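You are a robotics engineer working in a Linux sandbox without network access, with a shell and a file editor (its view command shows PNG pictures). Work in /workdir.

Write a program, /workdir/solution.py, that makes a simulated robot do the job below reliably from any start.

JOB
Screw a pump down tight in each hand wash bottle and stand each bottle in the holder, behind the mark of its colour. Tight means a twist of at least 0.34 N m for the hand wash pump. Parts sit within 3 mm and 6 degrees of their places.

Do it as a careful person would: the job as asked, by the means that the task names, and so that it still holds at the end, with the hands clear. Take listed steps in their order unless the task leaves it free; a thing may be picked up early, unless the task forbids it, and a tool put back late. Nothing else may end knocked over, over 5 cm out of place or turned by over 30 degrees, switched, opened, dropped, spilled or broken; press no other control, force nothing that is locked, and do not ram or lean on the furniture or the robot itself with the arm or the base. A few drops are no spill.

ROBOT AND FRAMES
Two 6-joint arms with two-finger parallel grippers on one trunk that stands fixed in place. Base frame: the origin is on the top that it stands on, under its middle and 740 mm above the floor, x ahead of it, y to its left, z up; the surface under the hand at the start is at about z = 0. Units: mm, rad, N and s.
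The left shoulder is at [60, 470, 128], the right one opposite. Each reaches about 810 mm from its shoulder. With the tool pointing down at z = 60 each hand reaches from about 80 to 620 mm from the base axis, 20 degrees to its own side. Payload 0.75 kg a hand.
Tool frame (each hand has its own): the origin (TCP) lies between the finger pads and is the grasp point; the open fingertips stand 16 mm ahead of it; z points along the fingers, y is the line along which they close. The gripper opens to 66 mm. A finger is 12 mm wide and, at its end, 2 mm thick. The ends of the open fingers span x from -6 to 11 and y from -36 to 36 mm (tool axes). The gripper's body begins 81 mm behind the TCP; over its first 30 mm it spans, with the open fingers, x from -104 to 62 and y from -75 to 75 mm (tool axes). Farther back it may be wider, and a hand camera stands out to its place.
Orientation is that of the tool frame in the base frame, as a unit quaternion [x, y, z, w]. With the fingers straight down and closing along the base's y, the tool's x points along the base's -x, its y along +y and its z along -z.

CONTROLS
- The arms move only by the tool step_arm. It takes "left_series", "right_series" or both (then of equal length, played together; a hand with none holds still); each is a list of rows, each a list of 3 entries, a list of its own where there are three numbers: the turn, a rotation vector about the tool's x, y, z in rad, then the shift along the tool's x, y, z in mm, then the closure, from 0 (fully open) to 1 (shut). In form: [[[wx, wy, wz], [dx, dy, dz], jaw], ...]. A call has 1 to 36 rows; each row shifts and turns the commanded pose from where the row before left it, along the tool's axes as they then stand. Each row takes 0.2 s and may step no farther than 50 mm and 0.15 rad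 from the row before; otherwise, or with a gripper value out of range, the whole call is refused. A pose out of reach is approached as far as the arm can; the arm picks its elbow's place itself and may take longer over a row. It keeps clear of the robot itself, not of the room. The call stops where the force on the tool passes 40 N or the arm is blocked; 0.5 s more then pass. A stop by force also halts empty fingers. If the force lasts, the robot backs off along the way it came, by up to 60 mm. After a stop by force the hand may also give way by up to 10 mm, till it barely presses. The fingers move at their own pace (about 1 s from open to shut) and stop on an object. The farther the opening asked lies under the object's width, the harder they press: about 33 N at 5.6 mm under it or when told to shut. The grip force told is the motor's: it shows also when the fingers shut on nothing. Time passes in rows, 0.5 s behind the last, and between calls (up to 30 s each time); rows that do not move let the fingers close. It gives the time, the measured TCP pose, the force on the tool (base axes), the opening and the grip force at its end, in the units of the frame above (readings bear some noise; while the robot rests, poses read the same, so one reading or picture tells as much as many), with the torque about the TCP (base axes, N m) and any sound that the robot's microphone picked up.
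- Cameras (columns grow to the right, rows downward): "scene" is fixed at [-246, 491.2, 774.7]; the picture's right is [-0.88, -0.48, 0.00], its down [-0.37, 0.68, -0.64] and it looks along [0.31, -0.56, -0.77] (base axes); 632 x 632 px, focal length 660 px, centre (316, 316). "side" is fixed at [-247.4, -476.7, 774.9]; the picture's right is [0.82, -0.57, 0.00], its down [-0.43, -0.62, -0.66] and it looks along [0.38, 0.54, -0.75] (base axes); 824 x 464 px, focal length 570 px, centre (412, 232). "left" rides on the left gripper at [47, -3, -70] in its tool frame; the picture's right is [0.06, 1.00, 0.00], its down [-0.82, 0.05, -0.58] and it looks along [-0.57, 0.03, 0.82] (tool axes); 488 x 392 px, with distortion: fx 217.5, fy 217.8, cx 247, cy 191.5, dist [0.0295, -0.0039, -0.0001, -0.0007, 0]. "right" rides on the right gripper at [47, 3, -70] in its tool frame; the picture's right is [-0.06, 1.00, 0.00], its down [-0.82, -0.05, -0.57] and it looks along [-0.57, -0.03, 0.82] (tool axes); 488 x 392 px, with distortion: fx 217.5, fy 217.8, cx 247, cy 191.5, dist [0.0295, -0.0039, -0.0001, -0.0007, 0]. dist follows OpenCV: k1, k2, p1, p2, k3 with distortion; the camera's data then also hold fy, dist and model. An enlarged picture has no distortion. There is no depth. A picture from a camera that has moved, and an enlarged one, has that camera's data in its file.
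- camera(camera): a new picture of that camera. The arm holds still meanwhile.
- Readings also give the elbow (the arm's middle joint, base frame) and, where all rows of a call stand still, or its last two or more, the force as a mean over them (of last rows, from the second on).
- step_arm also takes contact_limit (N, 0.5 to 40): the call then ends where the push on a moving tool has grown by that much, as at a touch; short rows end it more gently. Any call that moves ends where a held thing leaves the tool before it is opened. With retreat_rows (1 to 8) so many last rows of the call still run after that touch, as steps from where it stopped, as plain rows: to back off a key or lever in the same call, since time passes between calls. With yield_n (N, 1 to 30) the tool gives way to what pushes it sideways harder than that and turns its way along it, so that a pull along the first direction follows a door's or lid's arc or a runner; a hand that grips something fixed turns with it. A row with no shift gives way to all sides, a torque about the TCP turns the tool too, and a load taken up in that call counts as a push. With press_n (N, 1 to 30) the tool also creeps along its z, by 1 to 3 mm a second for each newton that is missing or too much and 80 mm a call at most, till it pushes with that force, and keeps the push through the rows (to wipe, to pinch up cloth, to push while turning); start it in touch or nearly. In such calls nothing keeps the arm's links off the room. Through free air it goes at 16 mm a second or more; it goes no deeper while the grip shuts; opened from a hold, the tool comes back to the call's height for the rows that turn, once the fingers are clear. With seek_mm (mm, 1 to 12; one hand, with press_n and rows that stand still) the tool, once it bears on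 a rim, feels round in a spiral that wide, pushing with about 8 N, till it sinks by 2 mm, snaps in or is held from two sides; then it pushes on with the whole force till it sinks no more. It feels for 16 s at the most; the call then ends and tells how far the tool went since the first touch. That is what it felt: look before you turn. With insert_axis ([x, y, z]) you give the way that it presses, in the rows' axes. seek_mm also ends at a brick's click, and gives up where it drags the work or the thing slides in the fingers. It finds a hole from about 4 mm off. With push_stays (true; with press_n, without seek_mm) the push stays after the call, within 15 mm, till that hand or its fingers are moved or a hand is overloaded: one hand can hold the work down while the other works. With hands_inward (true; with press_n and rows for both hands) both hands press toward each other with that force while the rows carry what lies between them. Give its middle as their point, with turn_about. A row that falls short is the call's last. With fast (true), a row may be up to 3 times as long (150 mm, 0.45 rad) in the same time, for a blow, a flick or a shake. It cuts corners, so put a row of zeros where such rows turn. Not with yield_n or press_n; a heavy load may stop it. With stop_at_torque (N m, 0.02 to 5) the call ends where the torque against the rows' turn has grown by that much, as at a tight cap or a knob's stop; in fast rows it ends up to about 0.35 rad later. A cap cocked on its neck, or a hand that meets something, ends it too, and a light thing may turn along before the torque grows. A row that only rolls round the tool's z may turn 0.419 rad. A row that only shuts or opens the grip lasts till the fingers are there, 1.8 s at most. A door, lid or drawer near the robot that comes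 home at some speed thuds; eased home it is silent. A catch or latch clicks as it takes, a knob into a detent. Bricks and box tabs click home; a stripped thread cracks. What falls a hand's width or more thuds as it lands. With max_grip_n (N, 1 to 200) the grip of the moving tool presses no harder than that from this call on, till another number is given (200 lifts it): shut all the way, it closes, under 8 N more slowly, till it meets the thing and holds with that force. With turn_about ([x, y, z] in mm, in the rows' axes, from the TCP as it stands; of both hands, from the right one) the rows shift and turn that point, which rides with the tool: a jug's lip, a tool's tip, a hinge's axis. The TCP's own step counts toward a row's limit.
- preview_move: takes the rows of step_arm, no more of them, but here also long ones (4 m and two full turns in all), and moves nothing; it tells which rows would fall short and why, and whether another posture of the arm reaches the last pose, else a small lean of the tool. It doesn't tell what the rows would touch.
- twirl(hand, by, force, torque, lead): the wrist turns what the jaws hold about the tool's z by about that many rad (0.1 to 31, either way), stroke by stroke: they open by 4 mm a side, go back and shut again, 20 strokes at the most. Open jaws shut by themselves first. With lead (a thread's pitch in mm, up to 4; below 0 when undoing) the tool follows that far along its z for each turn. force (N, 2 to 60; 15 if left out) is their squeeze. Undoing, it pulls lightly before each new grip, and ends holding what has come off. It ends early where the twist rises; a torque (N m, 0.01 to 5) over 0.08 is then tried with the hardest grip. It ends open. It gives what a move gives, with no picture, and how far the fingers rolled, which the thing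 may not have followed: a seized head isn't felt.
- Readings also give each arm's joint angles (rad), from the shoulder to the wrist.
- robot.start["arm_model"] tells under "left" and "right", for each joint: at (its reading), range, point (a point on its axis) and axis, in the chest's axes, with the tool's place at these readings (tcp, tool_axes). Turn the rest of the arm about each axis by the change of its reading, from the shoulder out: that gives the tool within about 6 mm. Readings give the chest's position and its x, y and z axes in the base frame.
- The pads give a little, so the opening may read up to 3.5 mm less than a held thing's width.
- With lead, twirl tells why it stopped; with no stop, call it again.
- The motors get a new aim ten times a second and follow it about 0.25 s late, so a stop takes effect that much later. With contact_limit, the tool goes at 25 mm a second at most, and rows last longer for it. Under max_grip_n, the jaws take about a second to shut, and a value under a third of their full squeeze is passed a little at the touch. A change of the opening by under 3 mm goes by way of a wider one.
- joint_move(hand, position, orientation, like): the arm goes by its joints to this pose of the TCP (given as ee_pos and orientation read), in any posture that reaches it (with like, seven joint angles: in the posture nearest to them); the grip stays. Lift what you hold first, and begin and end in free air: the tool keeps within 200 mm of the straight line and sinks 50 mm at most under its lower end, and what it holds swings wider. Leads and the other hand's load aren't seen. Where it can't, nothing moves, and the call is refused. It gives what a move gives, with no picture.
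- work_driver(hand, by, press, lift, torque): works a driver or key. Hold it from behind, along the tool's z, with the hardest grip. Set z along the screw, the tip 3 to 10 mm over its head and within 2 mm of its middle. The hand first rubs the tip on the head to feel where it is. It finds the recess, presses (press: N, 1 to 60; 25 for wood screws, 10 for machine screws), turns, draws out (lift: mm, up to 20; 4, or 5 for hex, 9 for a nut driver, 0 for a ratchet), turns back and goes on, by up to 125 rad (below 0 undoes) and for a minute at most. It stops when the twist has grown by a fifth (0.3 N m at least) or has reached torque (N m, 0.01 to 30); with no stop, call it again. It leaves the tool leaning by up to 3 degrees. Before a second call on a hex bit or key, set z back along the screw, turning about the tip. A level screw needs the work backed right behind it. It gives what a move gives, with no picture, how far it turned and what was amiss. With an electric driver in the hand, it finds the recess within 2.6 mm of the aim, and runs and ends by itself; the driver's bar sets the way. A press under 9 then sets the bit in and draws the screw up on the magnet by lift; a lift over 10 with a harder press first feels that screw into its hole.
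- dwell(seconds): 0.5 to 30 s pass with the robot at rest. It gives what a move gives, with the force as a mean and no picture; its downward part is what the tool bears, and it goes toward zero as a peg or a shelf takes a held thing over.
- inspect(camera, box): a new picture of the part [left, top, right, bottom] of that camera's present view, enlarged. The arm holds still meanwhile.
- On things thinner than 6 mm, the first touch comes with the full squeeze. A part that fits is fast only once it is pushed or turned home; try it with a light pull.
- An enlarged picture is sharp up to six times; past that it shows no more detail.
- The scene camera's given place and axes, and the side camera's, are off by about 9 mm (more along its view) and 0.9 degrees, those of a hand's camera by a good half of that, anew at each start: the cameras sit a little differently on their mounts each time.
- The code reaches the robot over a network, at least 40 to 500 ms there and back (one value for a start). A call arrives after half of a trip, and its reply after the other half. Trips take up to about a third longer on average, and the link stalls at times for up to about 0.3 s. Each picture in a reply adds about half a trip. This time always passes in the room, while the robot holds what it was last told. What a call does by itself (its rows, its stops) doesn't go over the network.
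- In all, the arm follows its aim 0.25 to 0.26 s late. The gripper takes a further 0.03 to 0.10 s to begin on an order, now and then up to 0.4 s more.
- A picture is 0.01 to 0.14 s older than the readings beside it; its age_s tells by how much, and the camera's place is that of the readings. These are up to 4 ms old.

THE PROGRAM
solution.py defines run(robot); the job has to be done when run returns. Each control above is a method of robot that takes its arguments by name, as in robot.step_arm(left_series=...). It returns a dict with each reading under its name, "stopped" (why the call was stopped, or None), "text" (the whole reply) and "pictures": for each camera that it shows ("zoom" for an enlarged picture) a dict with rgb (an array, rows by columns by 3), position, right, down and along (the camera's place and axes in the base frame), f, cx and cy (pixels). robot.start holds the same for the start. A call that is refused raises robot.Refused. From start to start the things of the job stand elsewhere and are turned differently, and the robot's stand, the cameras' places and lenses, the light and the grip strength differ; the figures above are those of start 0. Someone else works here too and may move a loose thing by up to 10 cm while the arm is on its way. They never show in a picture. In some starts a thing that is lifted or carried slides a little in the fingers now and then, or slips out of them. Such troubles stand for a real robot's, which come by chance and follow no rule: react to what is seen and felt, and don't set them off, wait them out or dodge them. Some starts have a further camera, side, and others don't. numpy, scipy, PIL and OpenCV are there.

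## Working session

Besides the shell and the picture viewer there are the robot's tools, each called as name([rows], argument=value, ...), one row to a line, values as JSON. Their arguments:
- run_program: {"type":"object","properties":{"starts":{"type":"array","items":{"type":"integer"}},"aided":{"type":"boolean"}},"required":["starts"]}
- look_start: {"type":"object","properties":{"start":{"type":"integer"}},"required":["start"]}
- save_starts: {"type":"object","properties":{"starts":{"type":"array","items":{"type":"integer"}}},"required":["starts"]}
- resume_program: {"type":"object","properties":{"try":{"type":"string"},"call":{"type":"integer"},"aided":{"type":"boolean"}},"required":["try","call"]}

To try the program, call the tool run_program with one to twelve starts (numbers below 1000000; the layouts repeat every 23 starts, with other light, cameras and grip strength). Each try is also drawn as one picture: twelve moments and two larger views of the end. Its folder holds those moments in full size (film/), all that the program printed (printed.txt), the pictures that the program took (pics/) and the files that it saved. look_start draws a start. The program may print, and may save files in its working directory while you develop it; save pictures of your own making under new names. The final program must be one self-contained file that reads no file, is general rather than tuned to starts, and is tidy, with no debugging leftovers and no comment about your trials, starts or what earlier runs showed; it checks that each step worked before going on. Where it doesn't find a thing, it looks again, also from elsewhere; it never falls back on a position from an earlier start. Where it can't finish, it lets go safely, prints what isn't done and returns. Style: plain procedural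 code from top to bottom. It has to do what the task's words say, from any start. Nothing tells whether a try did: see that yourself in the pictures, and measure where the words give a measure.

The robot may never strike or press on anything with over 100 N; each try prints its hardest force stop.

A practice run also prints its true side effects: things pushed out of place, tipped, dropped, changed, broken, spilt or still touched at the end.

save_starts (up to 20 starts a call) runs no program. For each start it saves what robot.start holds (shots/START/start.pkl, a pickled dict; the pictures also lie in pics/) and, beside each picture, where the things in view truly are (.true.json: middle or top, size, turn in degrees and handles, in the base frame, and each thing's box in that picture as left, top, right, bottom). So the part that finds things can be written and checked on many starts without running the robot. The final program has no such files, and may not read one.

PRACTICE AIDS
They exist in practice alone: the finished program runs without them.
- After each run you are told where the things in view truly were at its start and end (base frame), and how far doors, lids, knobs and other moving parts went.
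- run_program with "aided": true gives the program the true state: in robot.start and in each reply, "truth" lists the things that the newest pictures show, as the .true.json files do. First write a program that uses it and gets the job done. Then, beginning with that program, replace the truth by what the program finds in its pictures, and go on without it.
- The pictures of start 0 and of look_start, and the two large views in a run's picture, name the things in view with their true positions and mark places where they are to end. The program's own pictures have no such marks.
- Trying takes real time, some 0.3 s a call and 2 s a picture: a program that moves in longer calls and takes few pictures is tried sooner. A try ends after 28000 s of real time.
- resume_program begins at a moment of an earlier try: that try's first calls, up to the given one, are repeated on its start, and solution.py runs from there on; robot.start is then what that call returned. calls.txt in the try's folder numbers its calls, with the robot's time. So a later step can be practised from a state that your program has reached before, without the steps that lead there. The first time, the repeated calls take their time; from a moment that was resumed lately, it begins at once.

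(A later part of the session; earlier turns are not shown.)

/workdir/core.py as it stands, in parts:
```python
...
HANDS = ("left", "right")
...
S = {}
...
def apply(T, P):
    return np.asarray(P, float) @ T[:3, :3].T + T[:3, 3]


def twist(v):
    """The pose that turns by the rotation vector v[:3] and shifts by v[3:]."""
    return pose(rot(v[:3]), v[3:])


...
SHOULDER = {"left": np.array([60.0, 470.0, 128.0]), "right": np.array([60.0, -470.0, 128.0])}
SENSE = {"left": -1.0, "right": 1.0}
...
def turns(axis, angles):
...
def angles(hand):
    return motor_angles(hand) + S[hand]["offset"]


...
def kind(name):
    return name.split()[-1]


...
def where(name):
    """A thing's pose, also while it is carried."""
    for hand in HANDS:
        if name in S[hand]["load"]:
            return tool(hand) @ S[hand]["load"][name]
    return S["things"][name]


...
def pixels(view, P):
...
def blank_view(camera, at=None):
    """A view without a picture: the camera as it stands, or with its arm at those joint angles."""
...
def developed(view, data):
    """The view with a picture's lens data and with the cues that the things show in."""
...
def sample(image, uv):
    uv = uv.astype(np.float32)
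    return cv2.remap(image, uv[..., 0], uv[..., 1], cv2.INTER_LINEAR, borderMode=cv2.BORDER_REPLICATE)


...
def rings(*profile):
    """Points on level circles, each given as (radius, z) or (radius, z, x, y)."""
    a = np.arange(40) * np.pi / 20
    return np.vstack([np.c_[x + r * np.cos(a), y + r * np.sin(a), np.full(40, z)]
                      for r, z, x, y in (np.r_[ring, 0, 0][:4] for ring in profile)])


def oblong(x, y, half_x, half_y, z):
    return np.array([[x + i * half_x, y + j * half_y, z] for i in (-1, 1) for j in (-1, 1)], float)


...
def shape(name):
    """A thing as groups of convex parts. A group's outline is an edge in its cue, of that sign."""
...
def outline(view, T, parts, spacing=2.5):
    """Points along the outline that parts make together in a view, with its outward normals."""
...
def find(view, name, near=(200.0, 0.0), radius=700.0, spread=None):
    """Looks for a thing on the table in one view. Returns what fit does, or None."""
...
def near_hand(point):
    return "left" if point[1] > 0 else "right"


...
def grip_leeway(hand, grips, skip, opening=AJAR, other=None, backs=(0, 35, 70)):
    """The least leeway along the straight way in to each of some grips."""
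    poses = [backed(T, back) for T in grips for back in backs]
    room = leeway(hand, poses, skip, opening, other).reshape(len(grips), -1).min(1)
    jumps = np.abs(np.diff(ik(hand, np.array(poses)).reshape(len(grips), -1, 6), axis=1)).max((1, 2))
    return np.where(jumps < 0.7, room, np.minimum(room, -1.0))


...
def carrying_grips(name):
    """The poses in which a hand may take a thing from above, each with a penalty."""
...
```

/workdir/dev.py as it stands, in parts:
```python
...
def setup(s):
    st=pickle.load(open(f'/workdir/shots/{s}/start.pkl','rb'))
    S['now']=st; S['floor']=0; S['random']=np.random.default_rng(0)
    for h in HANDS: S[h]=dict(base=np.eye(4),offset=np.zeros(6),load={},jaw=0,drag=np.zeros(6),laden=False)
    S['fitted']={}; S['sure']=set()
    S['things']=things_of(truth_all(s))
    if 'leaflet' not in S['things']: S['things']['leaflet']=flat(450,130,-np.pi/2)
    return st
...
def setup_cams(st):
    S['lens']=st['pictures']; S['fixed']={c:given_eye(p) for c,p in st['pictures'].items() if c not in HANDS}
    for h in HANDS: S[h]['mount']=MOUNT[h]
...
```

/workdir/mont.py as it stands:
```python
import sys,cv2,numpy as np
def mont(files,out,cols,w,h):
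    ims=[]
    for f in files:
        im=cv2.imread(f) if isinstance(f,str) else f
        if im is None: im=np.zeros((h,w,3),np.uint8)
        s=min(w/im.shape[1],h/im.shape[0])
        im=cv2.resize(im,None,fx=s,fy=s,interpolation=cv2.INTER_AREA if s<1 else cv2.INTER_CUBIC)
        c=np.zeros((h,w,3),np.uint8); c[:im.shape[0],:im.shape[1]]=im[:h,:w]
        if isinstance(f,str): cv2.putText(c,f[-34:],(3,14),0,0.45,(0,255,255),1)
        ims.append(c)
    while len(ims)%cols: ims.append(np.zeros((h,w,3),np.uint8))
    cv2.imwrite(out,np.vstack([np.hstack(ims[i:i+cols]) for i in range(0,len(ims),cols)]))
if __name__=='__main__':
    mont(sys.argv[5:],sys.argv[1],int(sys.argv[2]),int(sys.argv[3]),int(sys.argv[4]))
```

```bash
cd /workdir; cat runs/018_start8/printed.txt | cut -c1-320 | head -50
```

```text
time_s: 437.6
left_ee_pos: [101.8, 171.0, 115.5]
left_orientation: [0.802, 0.597, 0.002, -0.003]
left_contact_force: [-1.3, 0.7, 3.5]
left_mean force: [-1.39, 1.35, 2.84]
left_torque: [-0.02, 0.11, 0.43]
left_grip_width: 29.9
left_grip_force: 21.6
left_joint angles: [1.431, -0.106, 0.0, 2.079, 0.0, 1.178, -0.431]
left_elbow: [60.8, 443.2, 432.5]
right_ee_pos: [93.0, 172.2, 50.3]
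right_orientation: [0.751, -0.237, -0.579, -0.213]
right_contact_force: [0.1, 1.3, 1.8]
right_mean force: [0.39, 1.14, 1.3]
right_torque: [-0.01, -0.12, -0.31]
right_grip_width: 53.8
right_grip_force: 21.9
right_joint angles: [1.229, 1.025, 0.0, 1.011, 1.485, 1.182, -2.028]
right_elbow: [152.9, -199.0, 233.5]
chest position: [-0.3, -0.1, 128.0]
chest axes: [[1.0, 0.0, 0.0], [0.0, 1.0, 0.0], [0.0, 0.0, 1.0]]
['stopped', 'text', 'time_s', 'left_ee_pos', 'left_orientation', 'left_contact_force', 'left_mean force', 'left_torque', 'left_grip_width', 'left_grip_force', 'left_joint angles', 'left_elbow', 'right_ee_pos', 'right_orientation', 'right_contact_force', 'right_mean force', 'right_torque', 'right_grip_width', 'right_gri
 438.8 cmd 0.05 real 0.054 F [-1.3  0.5  4.9] M [0.12 0.03 0.47] w 29.90 22.30 | F [-0.3  1.   0.4] M [ 0.02 -0.03 -0.37]
 439.9 cmd 0.10 real 0.102 F [-1.4  1.7  3.2] M [-0.02  0.03  0.48] w 29.90 21.30 | F [0.5 0.1 1.7] M [-0.01  0.   -0.34]
 441.1 cmd 0.15 real 0.154 F [-0.6  1.4  3.8] M [0.18 0.   0.49] w 29.90 22.30 | F [0.3 2.1 1.4] M [ 0.02 -0.04 -0.31]
 442.2 cmd 0.20 real 0.198 F [-1.7  0.   3.6] M [-0.03  0.04  0.6 ] w 30.00 21.80 | F [-1.   0.5  1.7] M [-0.06 -0.03 -0.48]
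 443.4 cmd 0.25 real 0.255 F [-0.8 -1.   4.9] M [0.16 0.02 0.61] w 30.00 22.20 | F [-0.2  0.4  2.2] M [ 0.04 -0.1  -0.42]
 444.5 cmd 0.30 real 0.302 F [-0.8 -0.2  3.5] M [ 0.09 -0.02  0.58] w 30.00 21.70 | F [-0.7  0.9  1.2] M [-0.03 -0.09 -0.45]
 445.8 cmd 0.35 real 0.355 F [-1.6 -1.   5.2] M [0.09 0.03 0.48] w 30.40 22.20 | F [-0.1  0.9  1.6] M [-0.04 -0.09 -0.4 ]
 446.9 cmd 0.40 real 0.402 F [-1.8  0.6  1.2] M [-0.07  0.07  0.46] w 30.40 22.20 | F [-0.3  1.2  1.7] M [-0.08 -0.03 -0.33]
 448.1 cmd 0.45 real 0.452 F [-1.4 -0.8  2.9] M [-0.07  0.02  0.48] w 30.50 22.10 | F [0.  1.4 1.2] M [ 0.03  0.   -0.31]
 449.2 cmd 0.50 real 0.515 F [-0.4  0.   2.5] M [ 0.08 -0.01  0.39] w 30.50 21.90 | F [0.1 0.1 1.2] M [-0.05 -0.07 -0.33]
 450.4 cmd 0.55 real 0.568 F [-1.9 -1.8  5.6] M [0.09 0.01 0.35] w 30.50 21.60 | F [-0.5 -0.1  1.8] M [ 0.   -0.06 -0.25]
 451.5 cmd 0.60 real 0.615 F [-1.4  0.7  3.7] M [-0.03  0.05  0.33] w 30.60 22.30 | F [-0.4  0.9  2.8] M [-0.03  0.   -0.23]
 452.7 cmd 0.65 real 0.660 F [-1.2  1.6  2.7] M [-0.14  0.05  0.42] w 30.10 22.10 | F [-0.6  0.2  1.4] M [-0.01  0.04 -0.3 ]
 453.9 cmd 0.70 real 0.705 F [-0.5  0.7  2.2] M [-0.01  0.09  0.37] w 30.00 22.40 | F [-0.2  1.1  0.3] M [ 0.05 -0.15 -0.34]
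 455.1 cmd 0.75 real 0.753 F [0.5 1.3 3.3] M [-0.03 -0.03  0.57] w 30.00 22.40 | F [-1.3  0.8  2. ] M [ 0.12 -0.12 -0.48]
 456.2 cmd 0.80 real 0.805 F [ 0.9 -0.5  5.1] M [0.13 0.04 0.54] w 30.10 22.10 | F [-1.4  0.2  1.5] M [ 0.03 -0.13 -0.41]
 457.5 cmd 0.85 real 0.857 F [0.6 1.3 5.3] M [0.03 0.09 0.53] w 30.60 21.90 | F [-0.2 -0.3  1.7] M [ 0.07 -0.11 -0.44]
 458.6 cmd 0.90 real 0.904 F [0.7 0.6 6.1] M [0.05 0.11 0.49] w 30.70 22.40 | F [0.1 0.2 1.9] M [-0.03 -0.16 -0.42]
 459.8 cmd 0.95 real 0.953 F [0.7 0.3 3.8] M [-0.03 -0.07  0.42] w 30.70 21.90 | F [-0.1 -0.3  2.4] M [-0.08 -0.07 -0.39]
 460.9 cmd 1.00 real 1.011 F [0.4 1.1 3.1] M [ 0.07 -0.05  0.34] w 30.20 21.90 | F [-0.8  1.2  0.9] M [-0.12 -0.03 -0.15]
 462.1 cmd 1.05 real 1.053 F [0.5 1.9 5.5] M [0.15 0.05 0.49] w 29.90 22.50 | F [-1.   1.4  2.3] M [-0.09 -0.06 -0.4 ]
 463.2 cmd 1.10 real 1.100 F [0.8 0.4 2.9] M [0.   0.1  0.46] w 29.90 21.90 | F [-1.5  0.5  1.9] M [-0.06 -0.13 -0.37]
 464.4 cmd 1.15 real 1.144 F [ 0.9 -1.1  5.4] M [0.28 0.17 0.68] w 29.90 21.80 | F [-0.2  0.5  1.5] M [-0.05 -0.15 -0.6 ]
 465.5 cmd 1.20 real 1.194 F [ 0.8 -0.2  8.4] M [0.31 0.43 0.69] w 30.20 21.80 | F [-1.9  1.6  1.7] M [ 0.04 -0.21 -0.63]
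 466.7 cmd 1.25 real 1.253 F [ 0.8 -0.8  7.4] M [0.26 0.25 0.44] w 30.20 22.20 | F [-2.2  0.3  1.1] M [-0.03 -0.01 -0.42]
 467.9 cmd 1.30 real 1.304 F [-0.2 -0.6  8.2] M [0.51 0.12 0.45] w 30.30 22.30 | F [-1.6  3.1  0.8] M [-0.03  0.12 -0.26]
 472.3 pump [ 97.93 168.91 108.28] tilt [0.   0.02 1.  ] yaw -2.83 dyaw 0.30 0.55 74
 474.4 -0.30 F [ 0.1  0.5 -1.7] M [-0.02 -0.01  0.01] w 50.30 0.00
```

```bash
cd /workdir; cat > t2.py <<'E'
from dev import *
ims=[]
for s in (0,1,2,3,5,8,10,12,23,31,24,25):
    st=setup(s); setup_cams(st)
    L=S['things']['leaflet']; best=None
    for c in S['fixed']:
        v=developed(blank_view(c),st['pictures'][c])
        f=find(v,'leaflet')
        if f and (best is None or f[1]*f[2]>best[0]): best=(f[1]*f[2],v,f[0])
    if best is None: continue
    _,v,T=best
    u,w=np.meshgrid(np.linspace(-210,210,600),np.linspace(1,0,440))
    P=np.dstack([u,-97+160*w,2+263*w]); im=sample(v['rgb'],pixels(v,apply(T,P)))[...,::-1].copy()
    im=np.clip(im*(230/np.percentile(im,95)),0,255).astype(np.uint8)
    cv2.putText(im,str(s),(5,25),0,.9,(0,0,255),2); ims.append(im)
while len(ims)%3: ims.append(ims[0]*0)
cv2.imwrite('v/a.png',np.vstack([np.hstack(ims[i:i+3]) for i in range(0,len(ims),3)]))
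E
python3 t2.py
```

```text
(no output)
```

View /workdir/v/a.png

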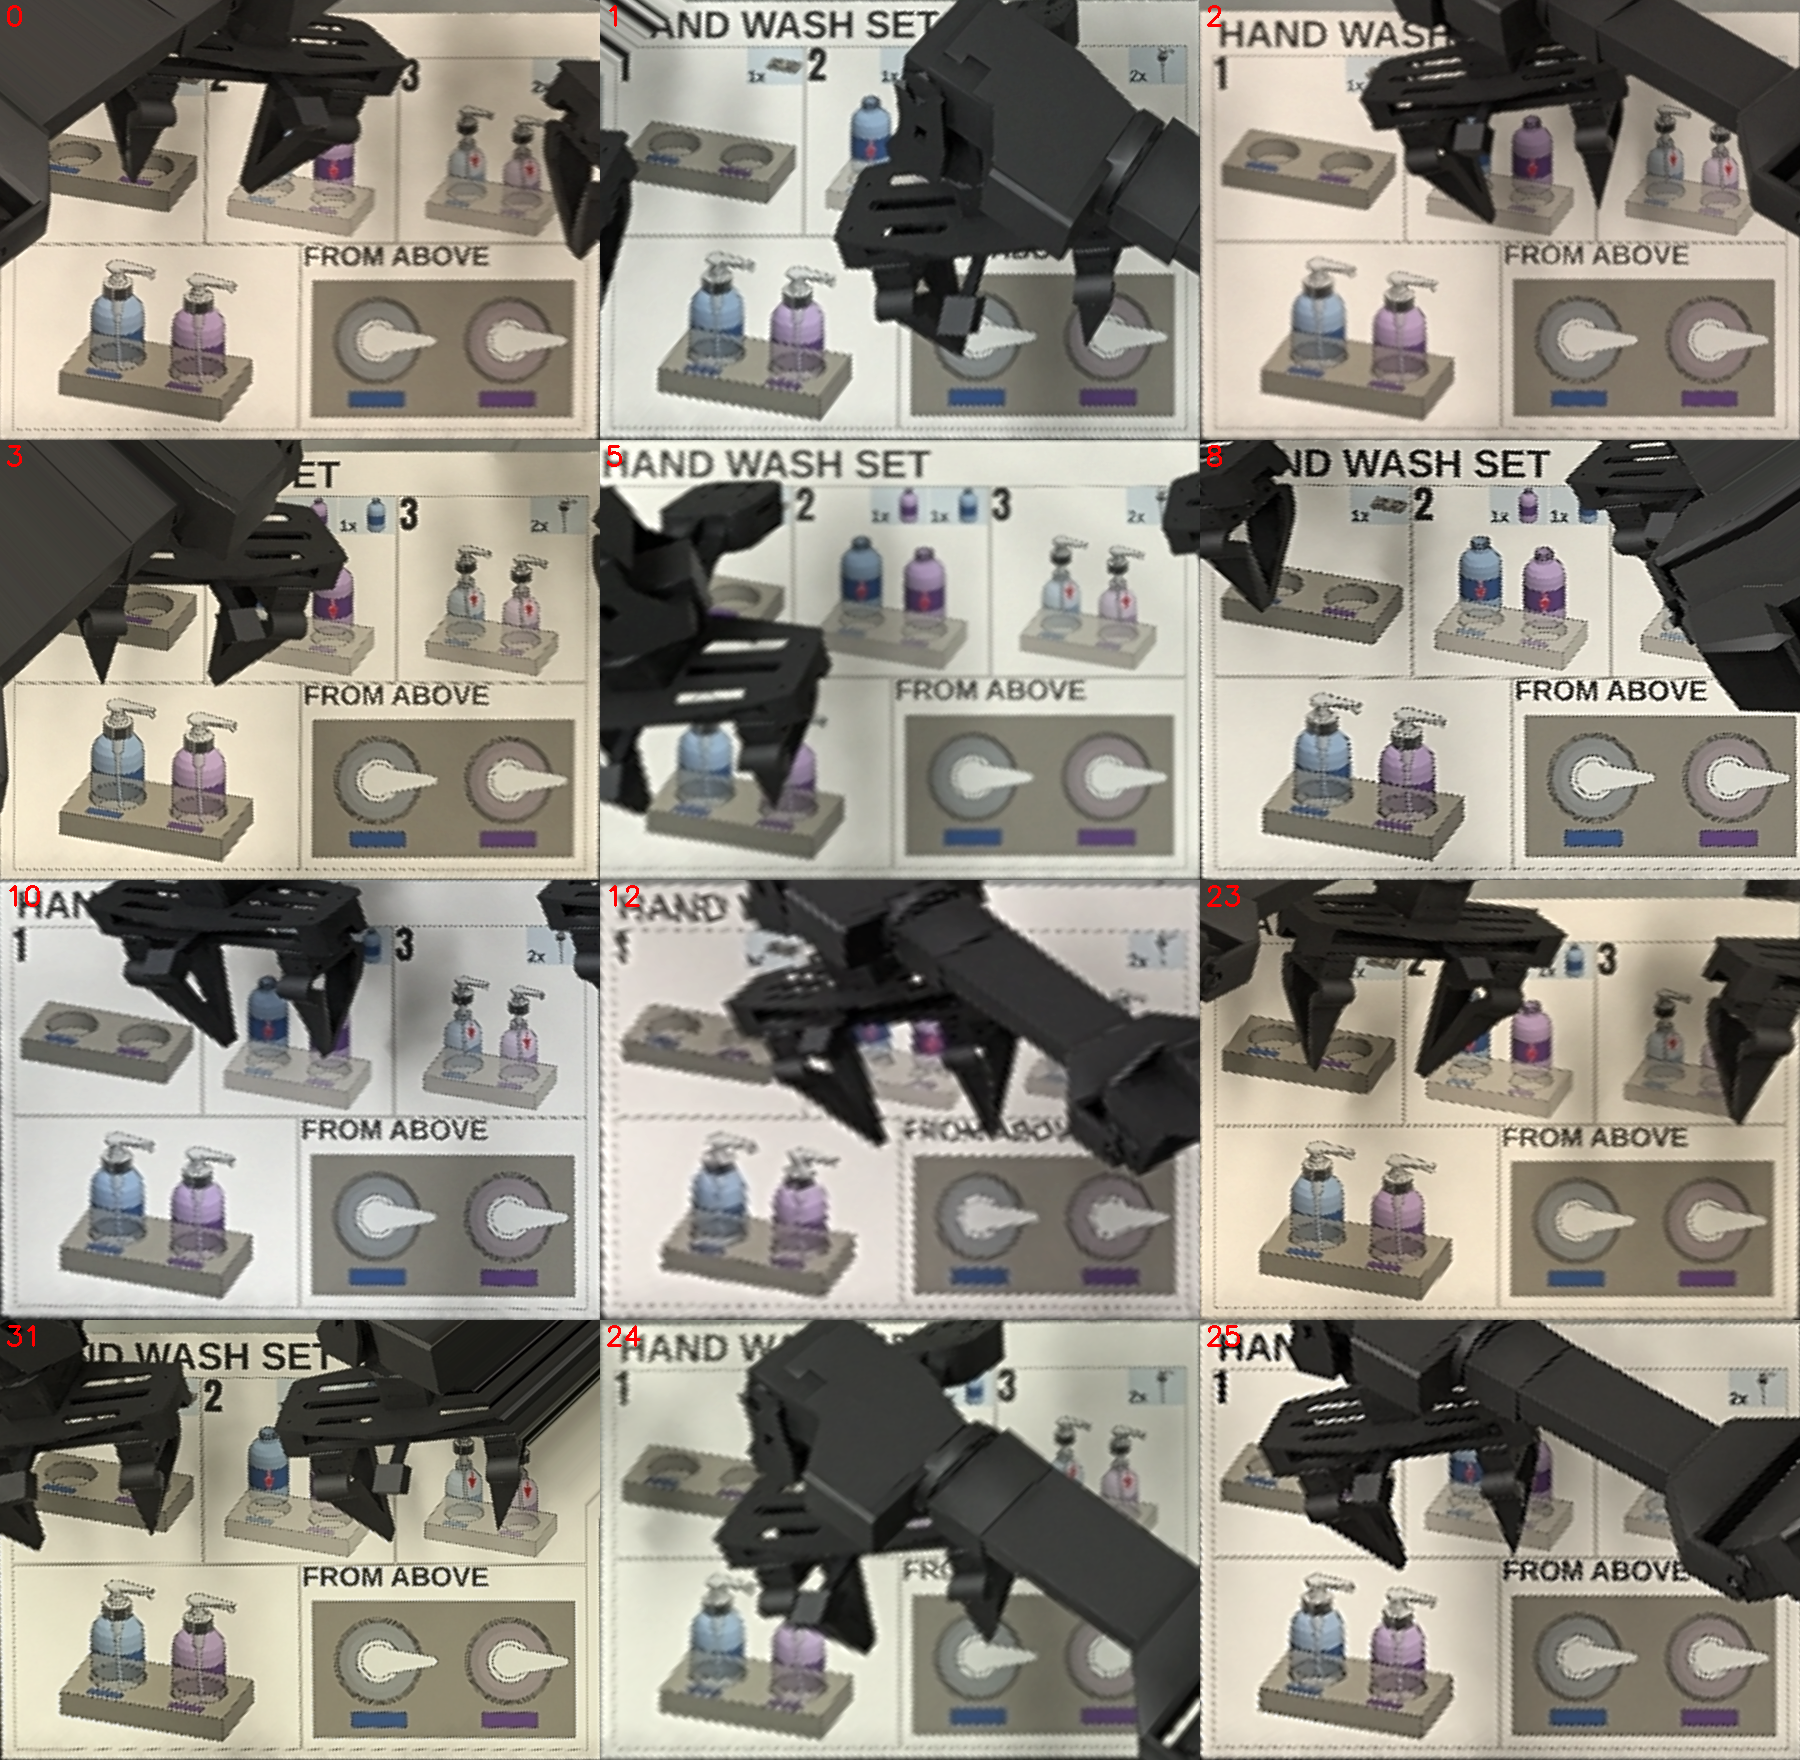

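```bash
cd /workdir; cat > t2.py <<'E'
from dev import *
ims=[]
for s in (4,6,7):
    st=setup(s); setup_cams(st)
    for c in S['fixed']:
        v=developed(blank_view(c),st['pictures'][c]); im=cv2.resize(v['rgb'][...,::-1],None,fx=1.4,fy=1.4)
        im=np.clip(im*1.8,0,255).astype(np.uint8)
        for h in HANDS:
            for z in (0,100):
                for u in pixels(v,rings((85,z,*SHOULDER[h][:2]))): cv2.circle(im,tuple((u*1.4).astype(int).tolist()),1,(0,255,0),-1)
        cv2.imwrite(f'v/l{s}{c}.png',im); ims.append(f'v/l{s}{c}.png')
    for p in ('first pump','second pump'):
        G=carrying_grips(p); print(s,p,where(p)[:2,3],[grip_leeway(h,[g for g,_ in G],(p,'table','arm')).round() for h in [near_hand(where(p)[:3,3])]])
from mont import mont
mont(ims,'v/a.png',3,660,600)
E
python3 t2.py
```

```text
4 first pump [ 180.91 -238.94] [array([35., 32., 28., 24., 21., 20., 20., 21., 22., 22., 21., 21., 20., 22., 24., 28., 32., 35.])]
4 second pump [  1.72 347.23] [array([-14., -14., -28., -53., -51., -20., -16., -15., -14., -15., -14., -15., -20., -51., -53., -28., -15., -13.])]
6 first pump [  98.21 -323.76] [array([ -3.,  -6.,  -6., -22., -42., -36.,  -9.,  -4.,   1.,   0.,  -4.,  -9., -36., -42., -22.,  -7.,  -6.,  -2.])]
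6 second pump [ 33.47 169.48] [array([18., 26., 36., 48., 59., 71., 74., 67., 71., 71., 67., 74., 69., 57., 46., 36., 28., 17.])]
7 first pump [162.62 -80.23] [array([ 54.,  76.,  84.,  82.,  71.,  57.,  41.,  23.,   5., -32., -20.,  -3.,  19.,  41.,  63.,  84.,  86.,  87.])]
7 second pump [191.58 394.78] [array([ 40.,  52.,  37.,  22.,   7.,  -6., -16., -14., -27., -25., -37., -27., -14.,   3.,  15.,   2.,  -7., -13.])]
```

View /workdir/v/a.png

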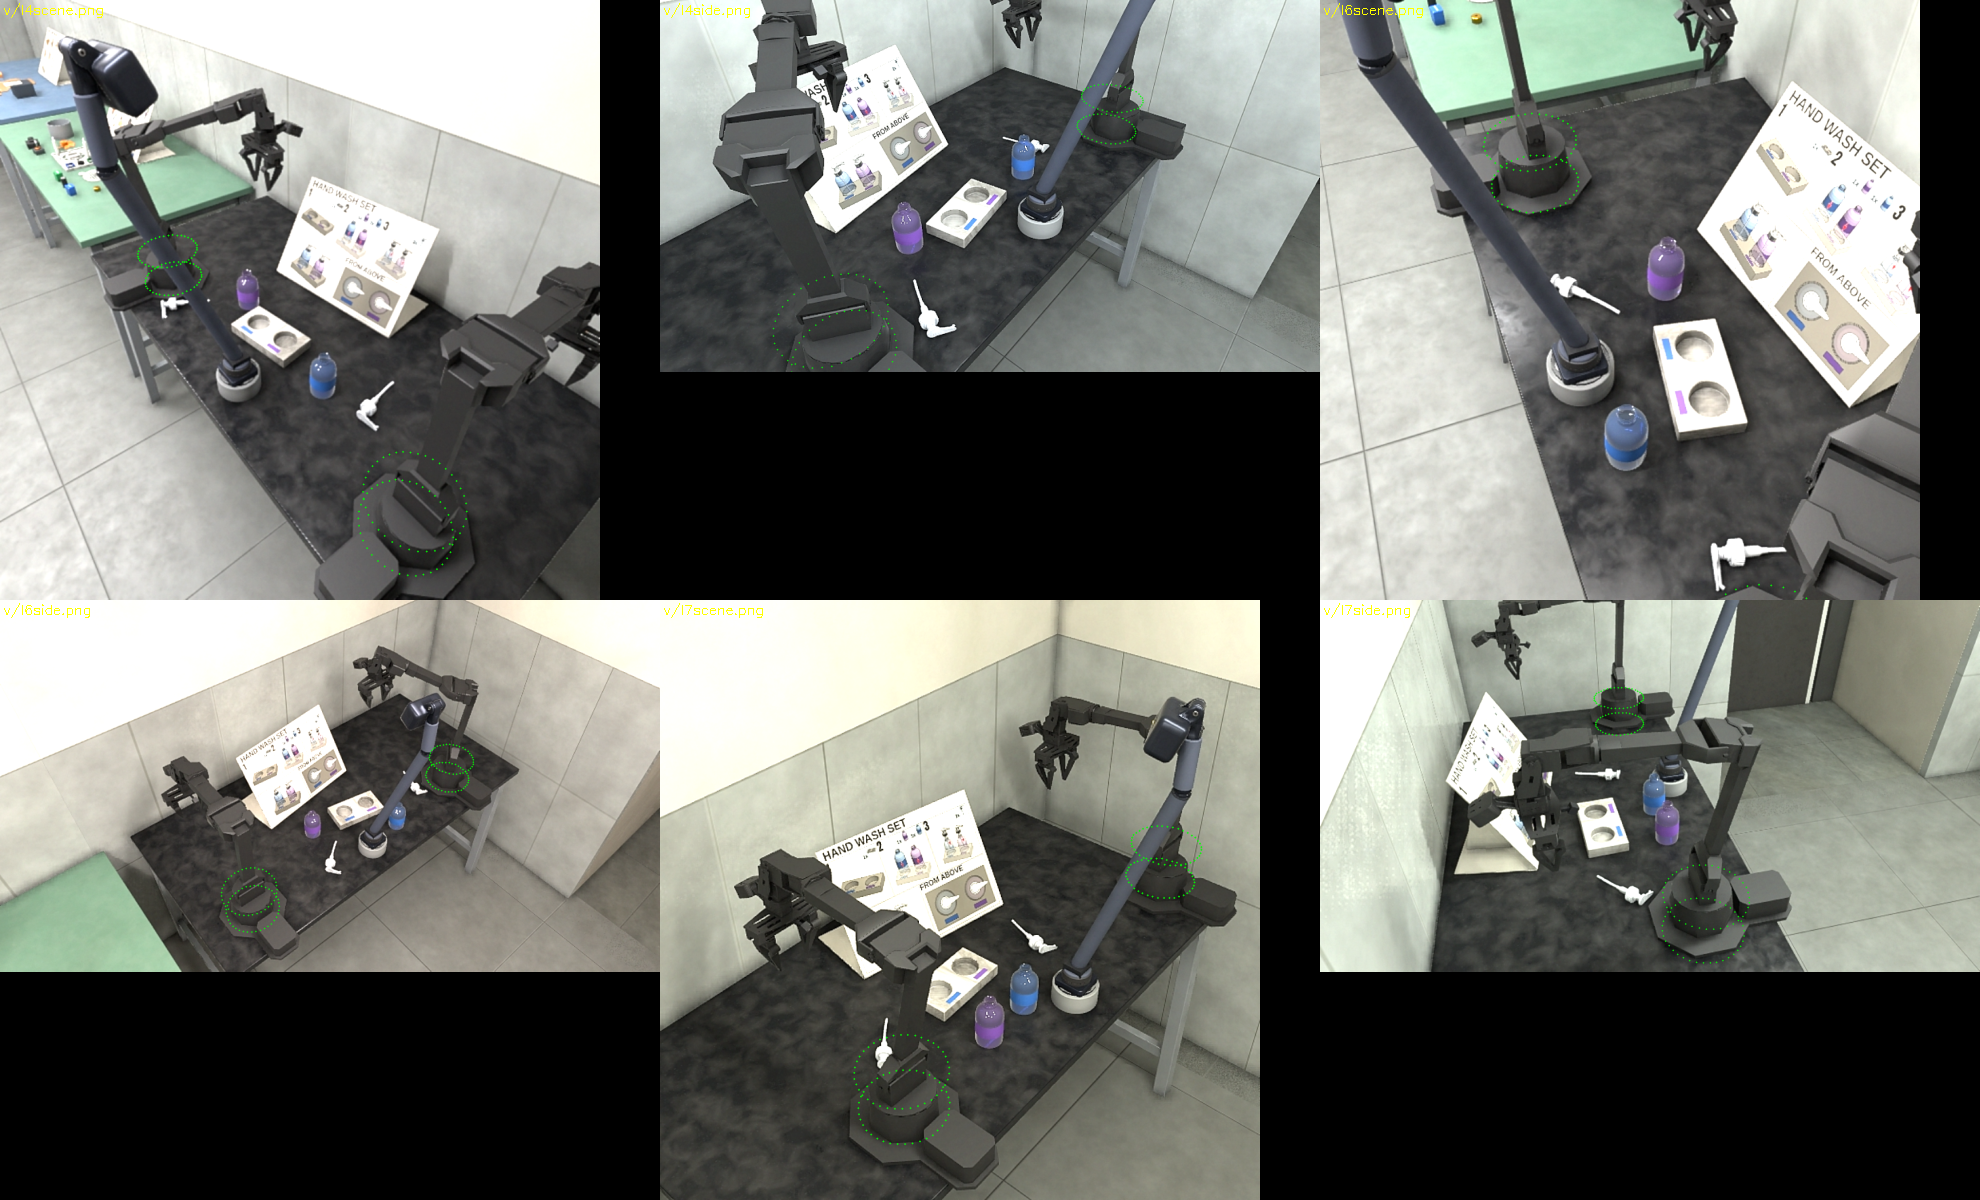

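```bash
cd /workdir; cat > t2.py <<'E'
from dev import *
from mont import mont
def refine(v):
    names=[n for n in S['things']]; pts=[];uvs=[]
    for n in names:
        f=find(v,n,S['things'][n][:2,3],70)
        if f:
            X=np.vstack([outline(v,f[0],p,10)[0] for p,_,_ in shape(n)])
            if kind(n)=='leaflet' and abs(where(n)[1,3]-130)<1: continue
            T=S['things'][n]
            if kind(n)=='pump': X=X[:, :]*[0,0,1]
            pts.append(apply(T,X)); uvs.append(pixels(v,apply(f[0],X)))
    P=np.vstack(pts); U=np.vstack(uvs); e0=v['eye'].copy()
    def r(d):
        v['eye']=e0@twist(d); return np.r_[(pixels(v,P)-U).ravel(),d/([.016]*3+[9,9,15])*3]
    r(least_squares(r,np.zeros(6),loss='soft_l1').x)
ims=[]
for s,c,h in ((6,'scene','left'),(7,'scene','left'),(7,'scene','right'),(7,'side','left'),(4,'scene','right'),(8,'scene','left')):
    st=setup(s); setup_cams(st)
    v=developed(blank_view(c),st['pictures'][c]); refine(v); k=3
    im=cv2.resize(v['rgb'][...,::-1],None,fx=k,fy=k,interpolation=cv2.INTER_CUBIC); im=np.clip(im*2.3,0,255).astype(np.uint8)
    sx,sy=SHOULDER[h][:2]
    def dots(P,col):
        for u in pixels(v,P): cv2.circle(im,tuple(((u+.5)*k).astype(int).tolist()),1,col,-1)
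    dots(rings((105,0,sx,sy),(105,20,sx,sy)),(0,255,0)); dots(rings((62,20,sx,sy),(62,80,sx,sy)),(0,0,255))
    B=oblong(sx-140,sy,60,50,68)[[0,1,3,2,0]]
    for a,b in zip(B,B[1:]): dots(np.linspace(a,b,20),(255,255,0))
    dots(np.linspace([-80,-560,0],[-80,560,0],200),(0,255,255))
    q=angles(h); R=(turns(2,SENSE[h]*q[:1])@turns(1,q[1:2]))[0]
    dots(np.linspace(SHOULDER[h],SHOULDER[h]+300*R[:,2],30),(255,0,255))
    u=(pixels(v,SHOULDER[h]*[0.3,.9,.4])*k).astype(int); x0,y0=np.maximum(u-330,0)
    cv2.imwrite(f'v/l{s}{c}{h}.png',im[y0:y0+660,x0:x0+660]); ims.append(f'v/l{s}{c}{h}.png')
mont(ims,'v/a.png',3,660,660)
E
python3 t2.py
```

```text
(no output)
```

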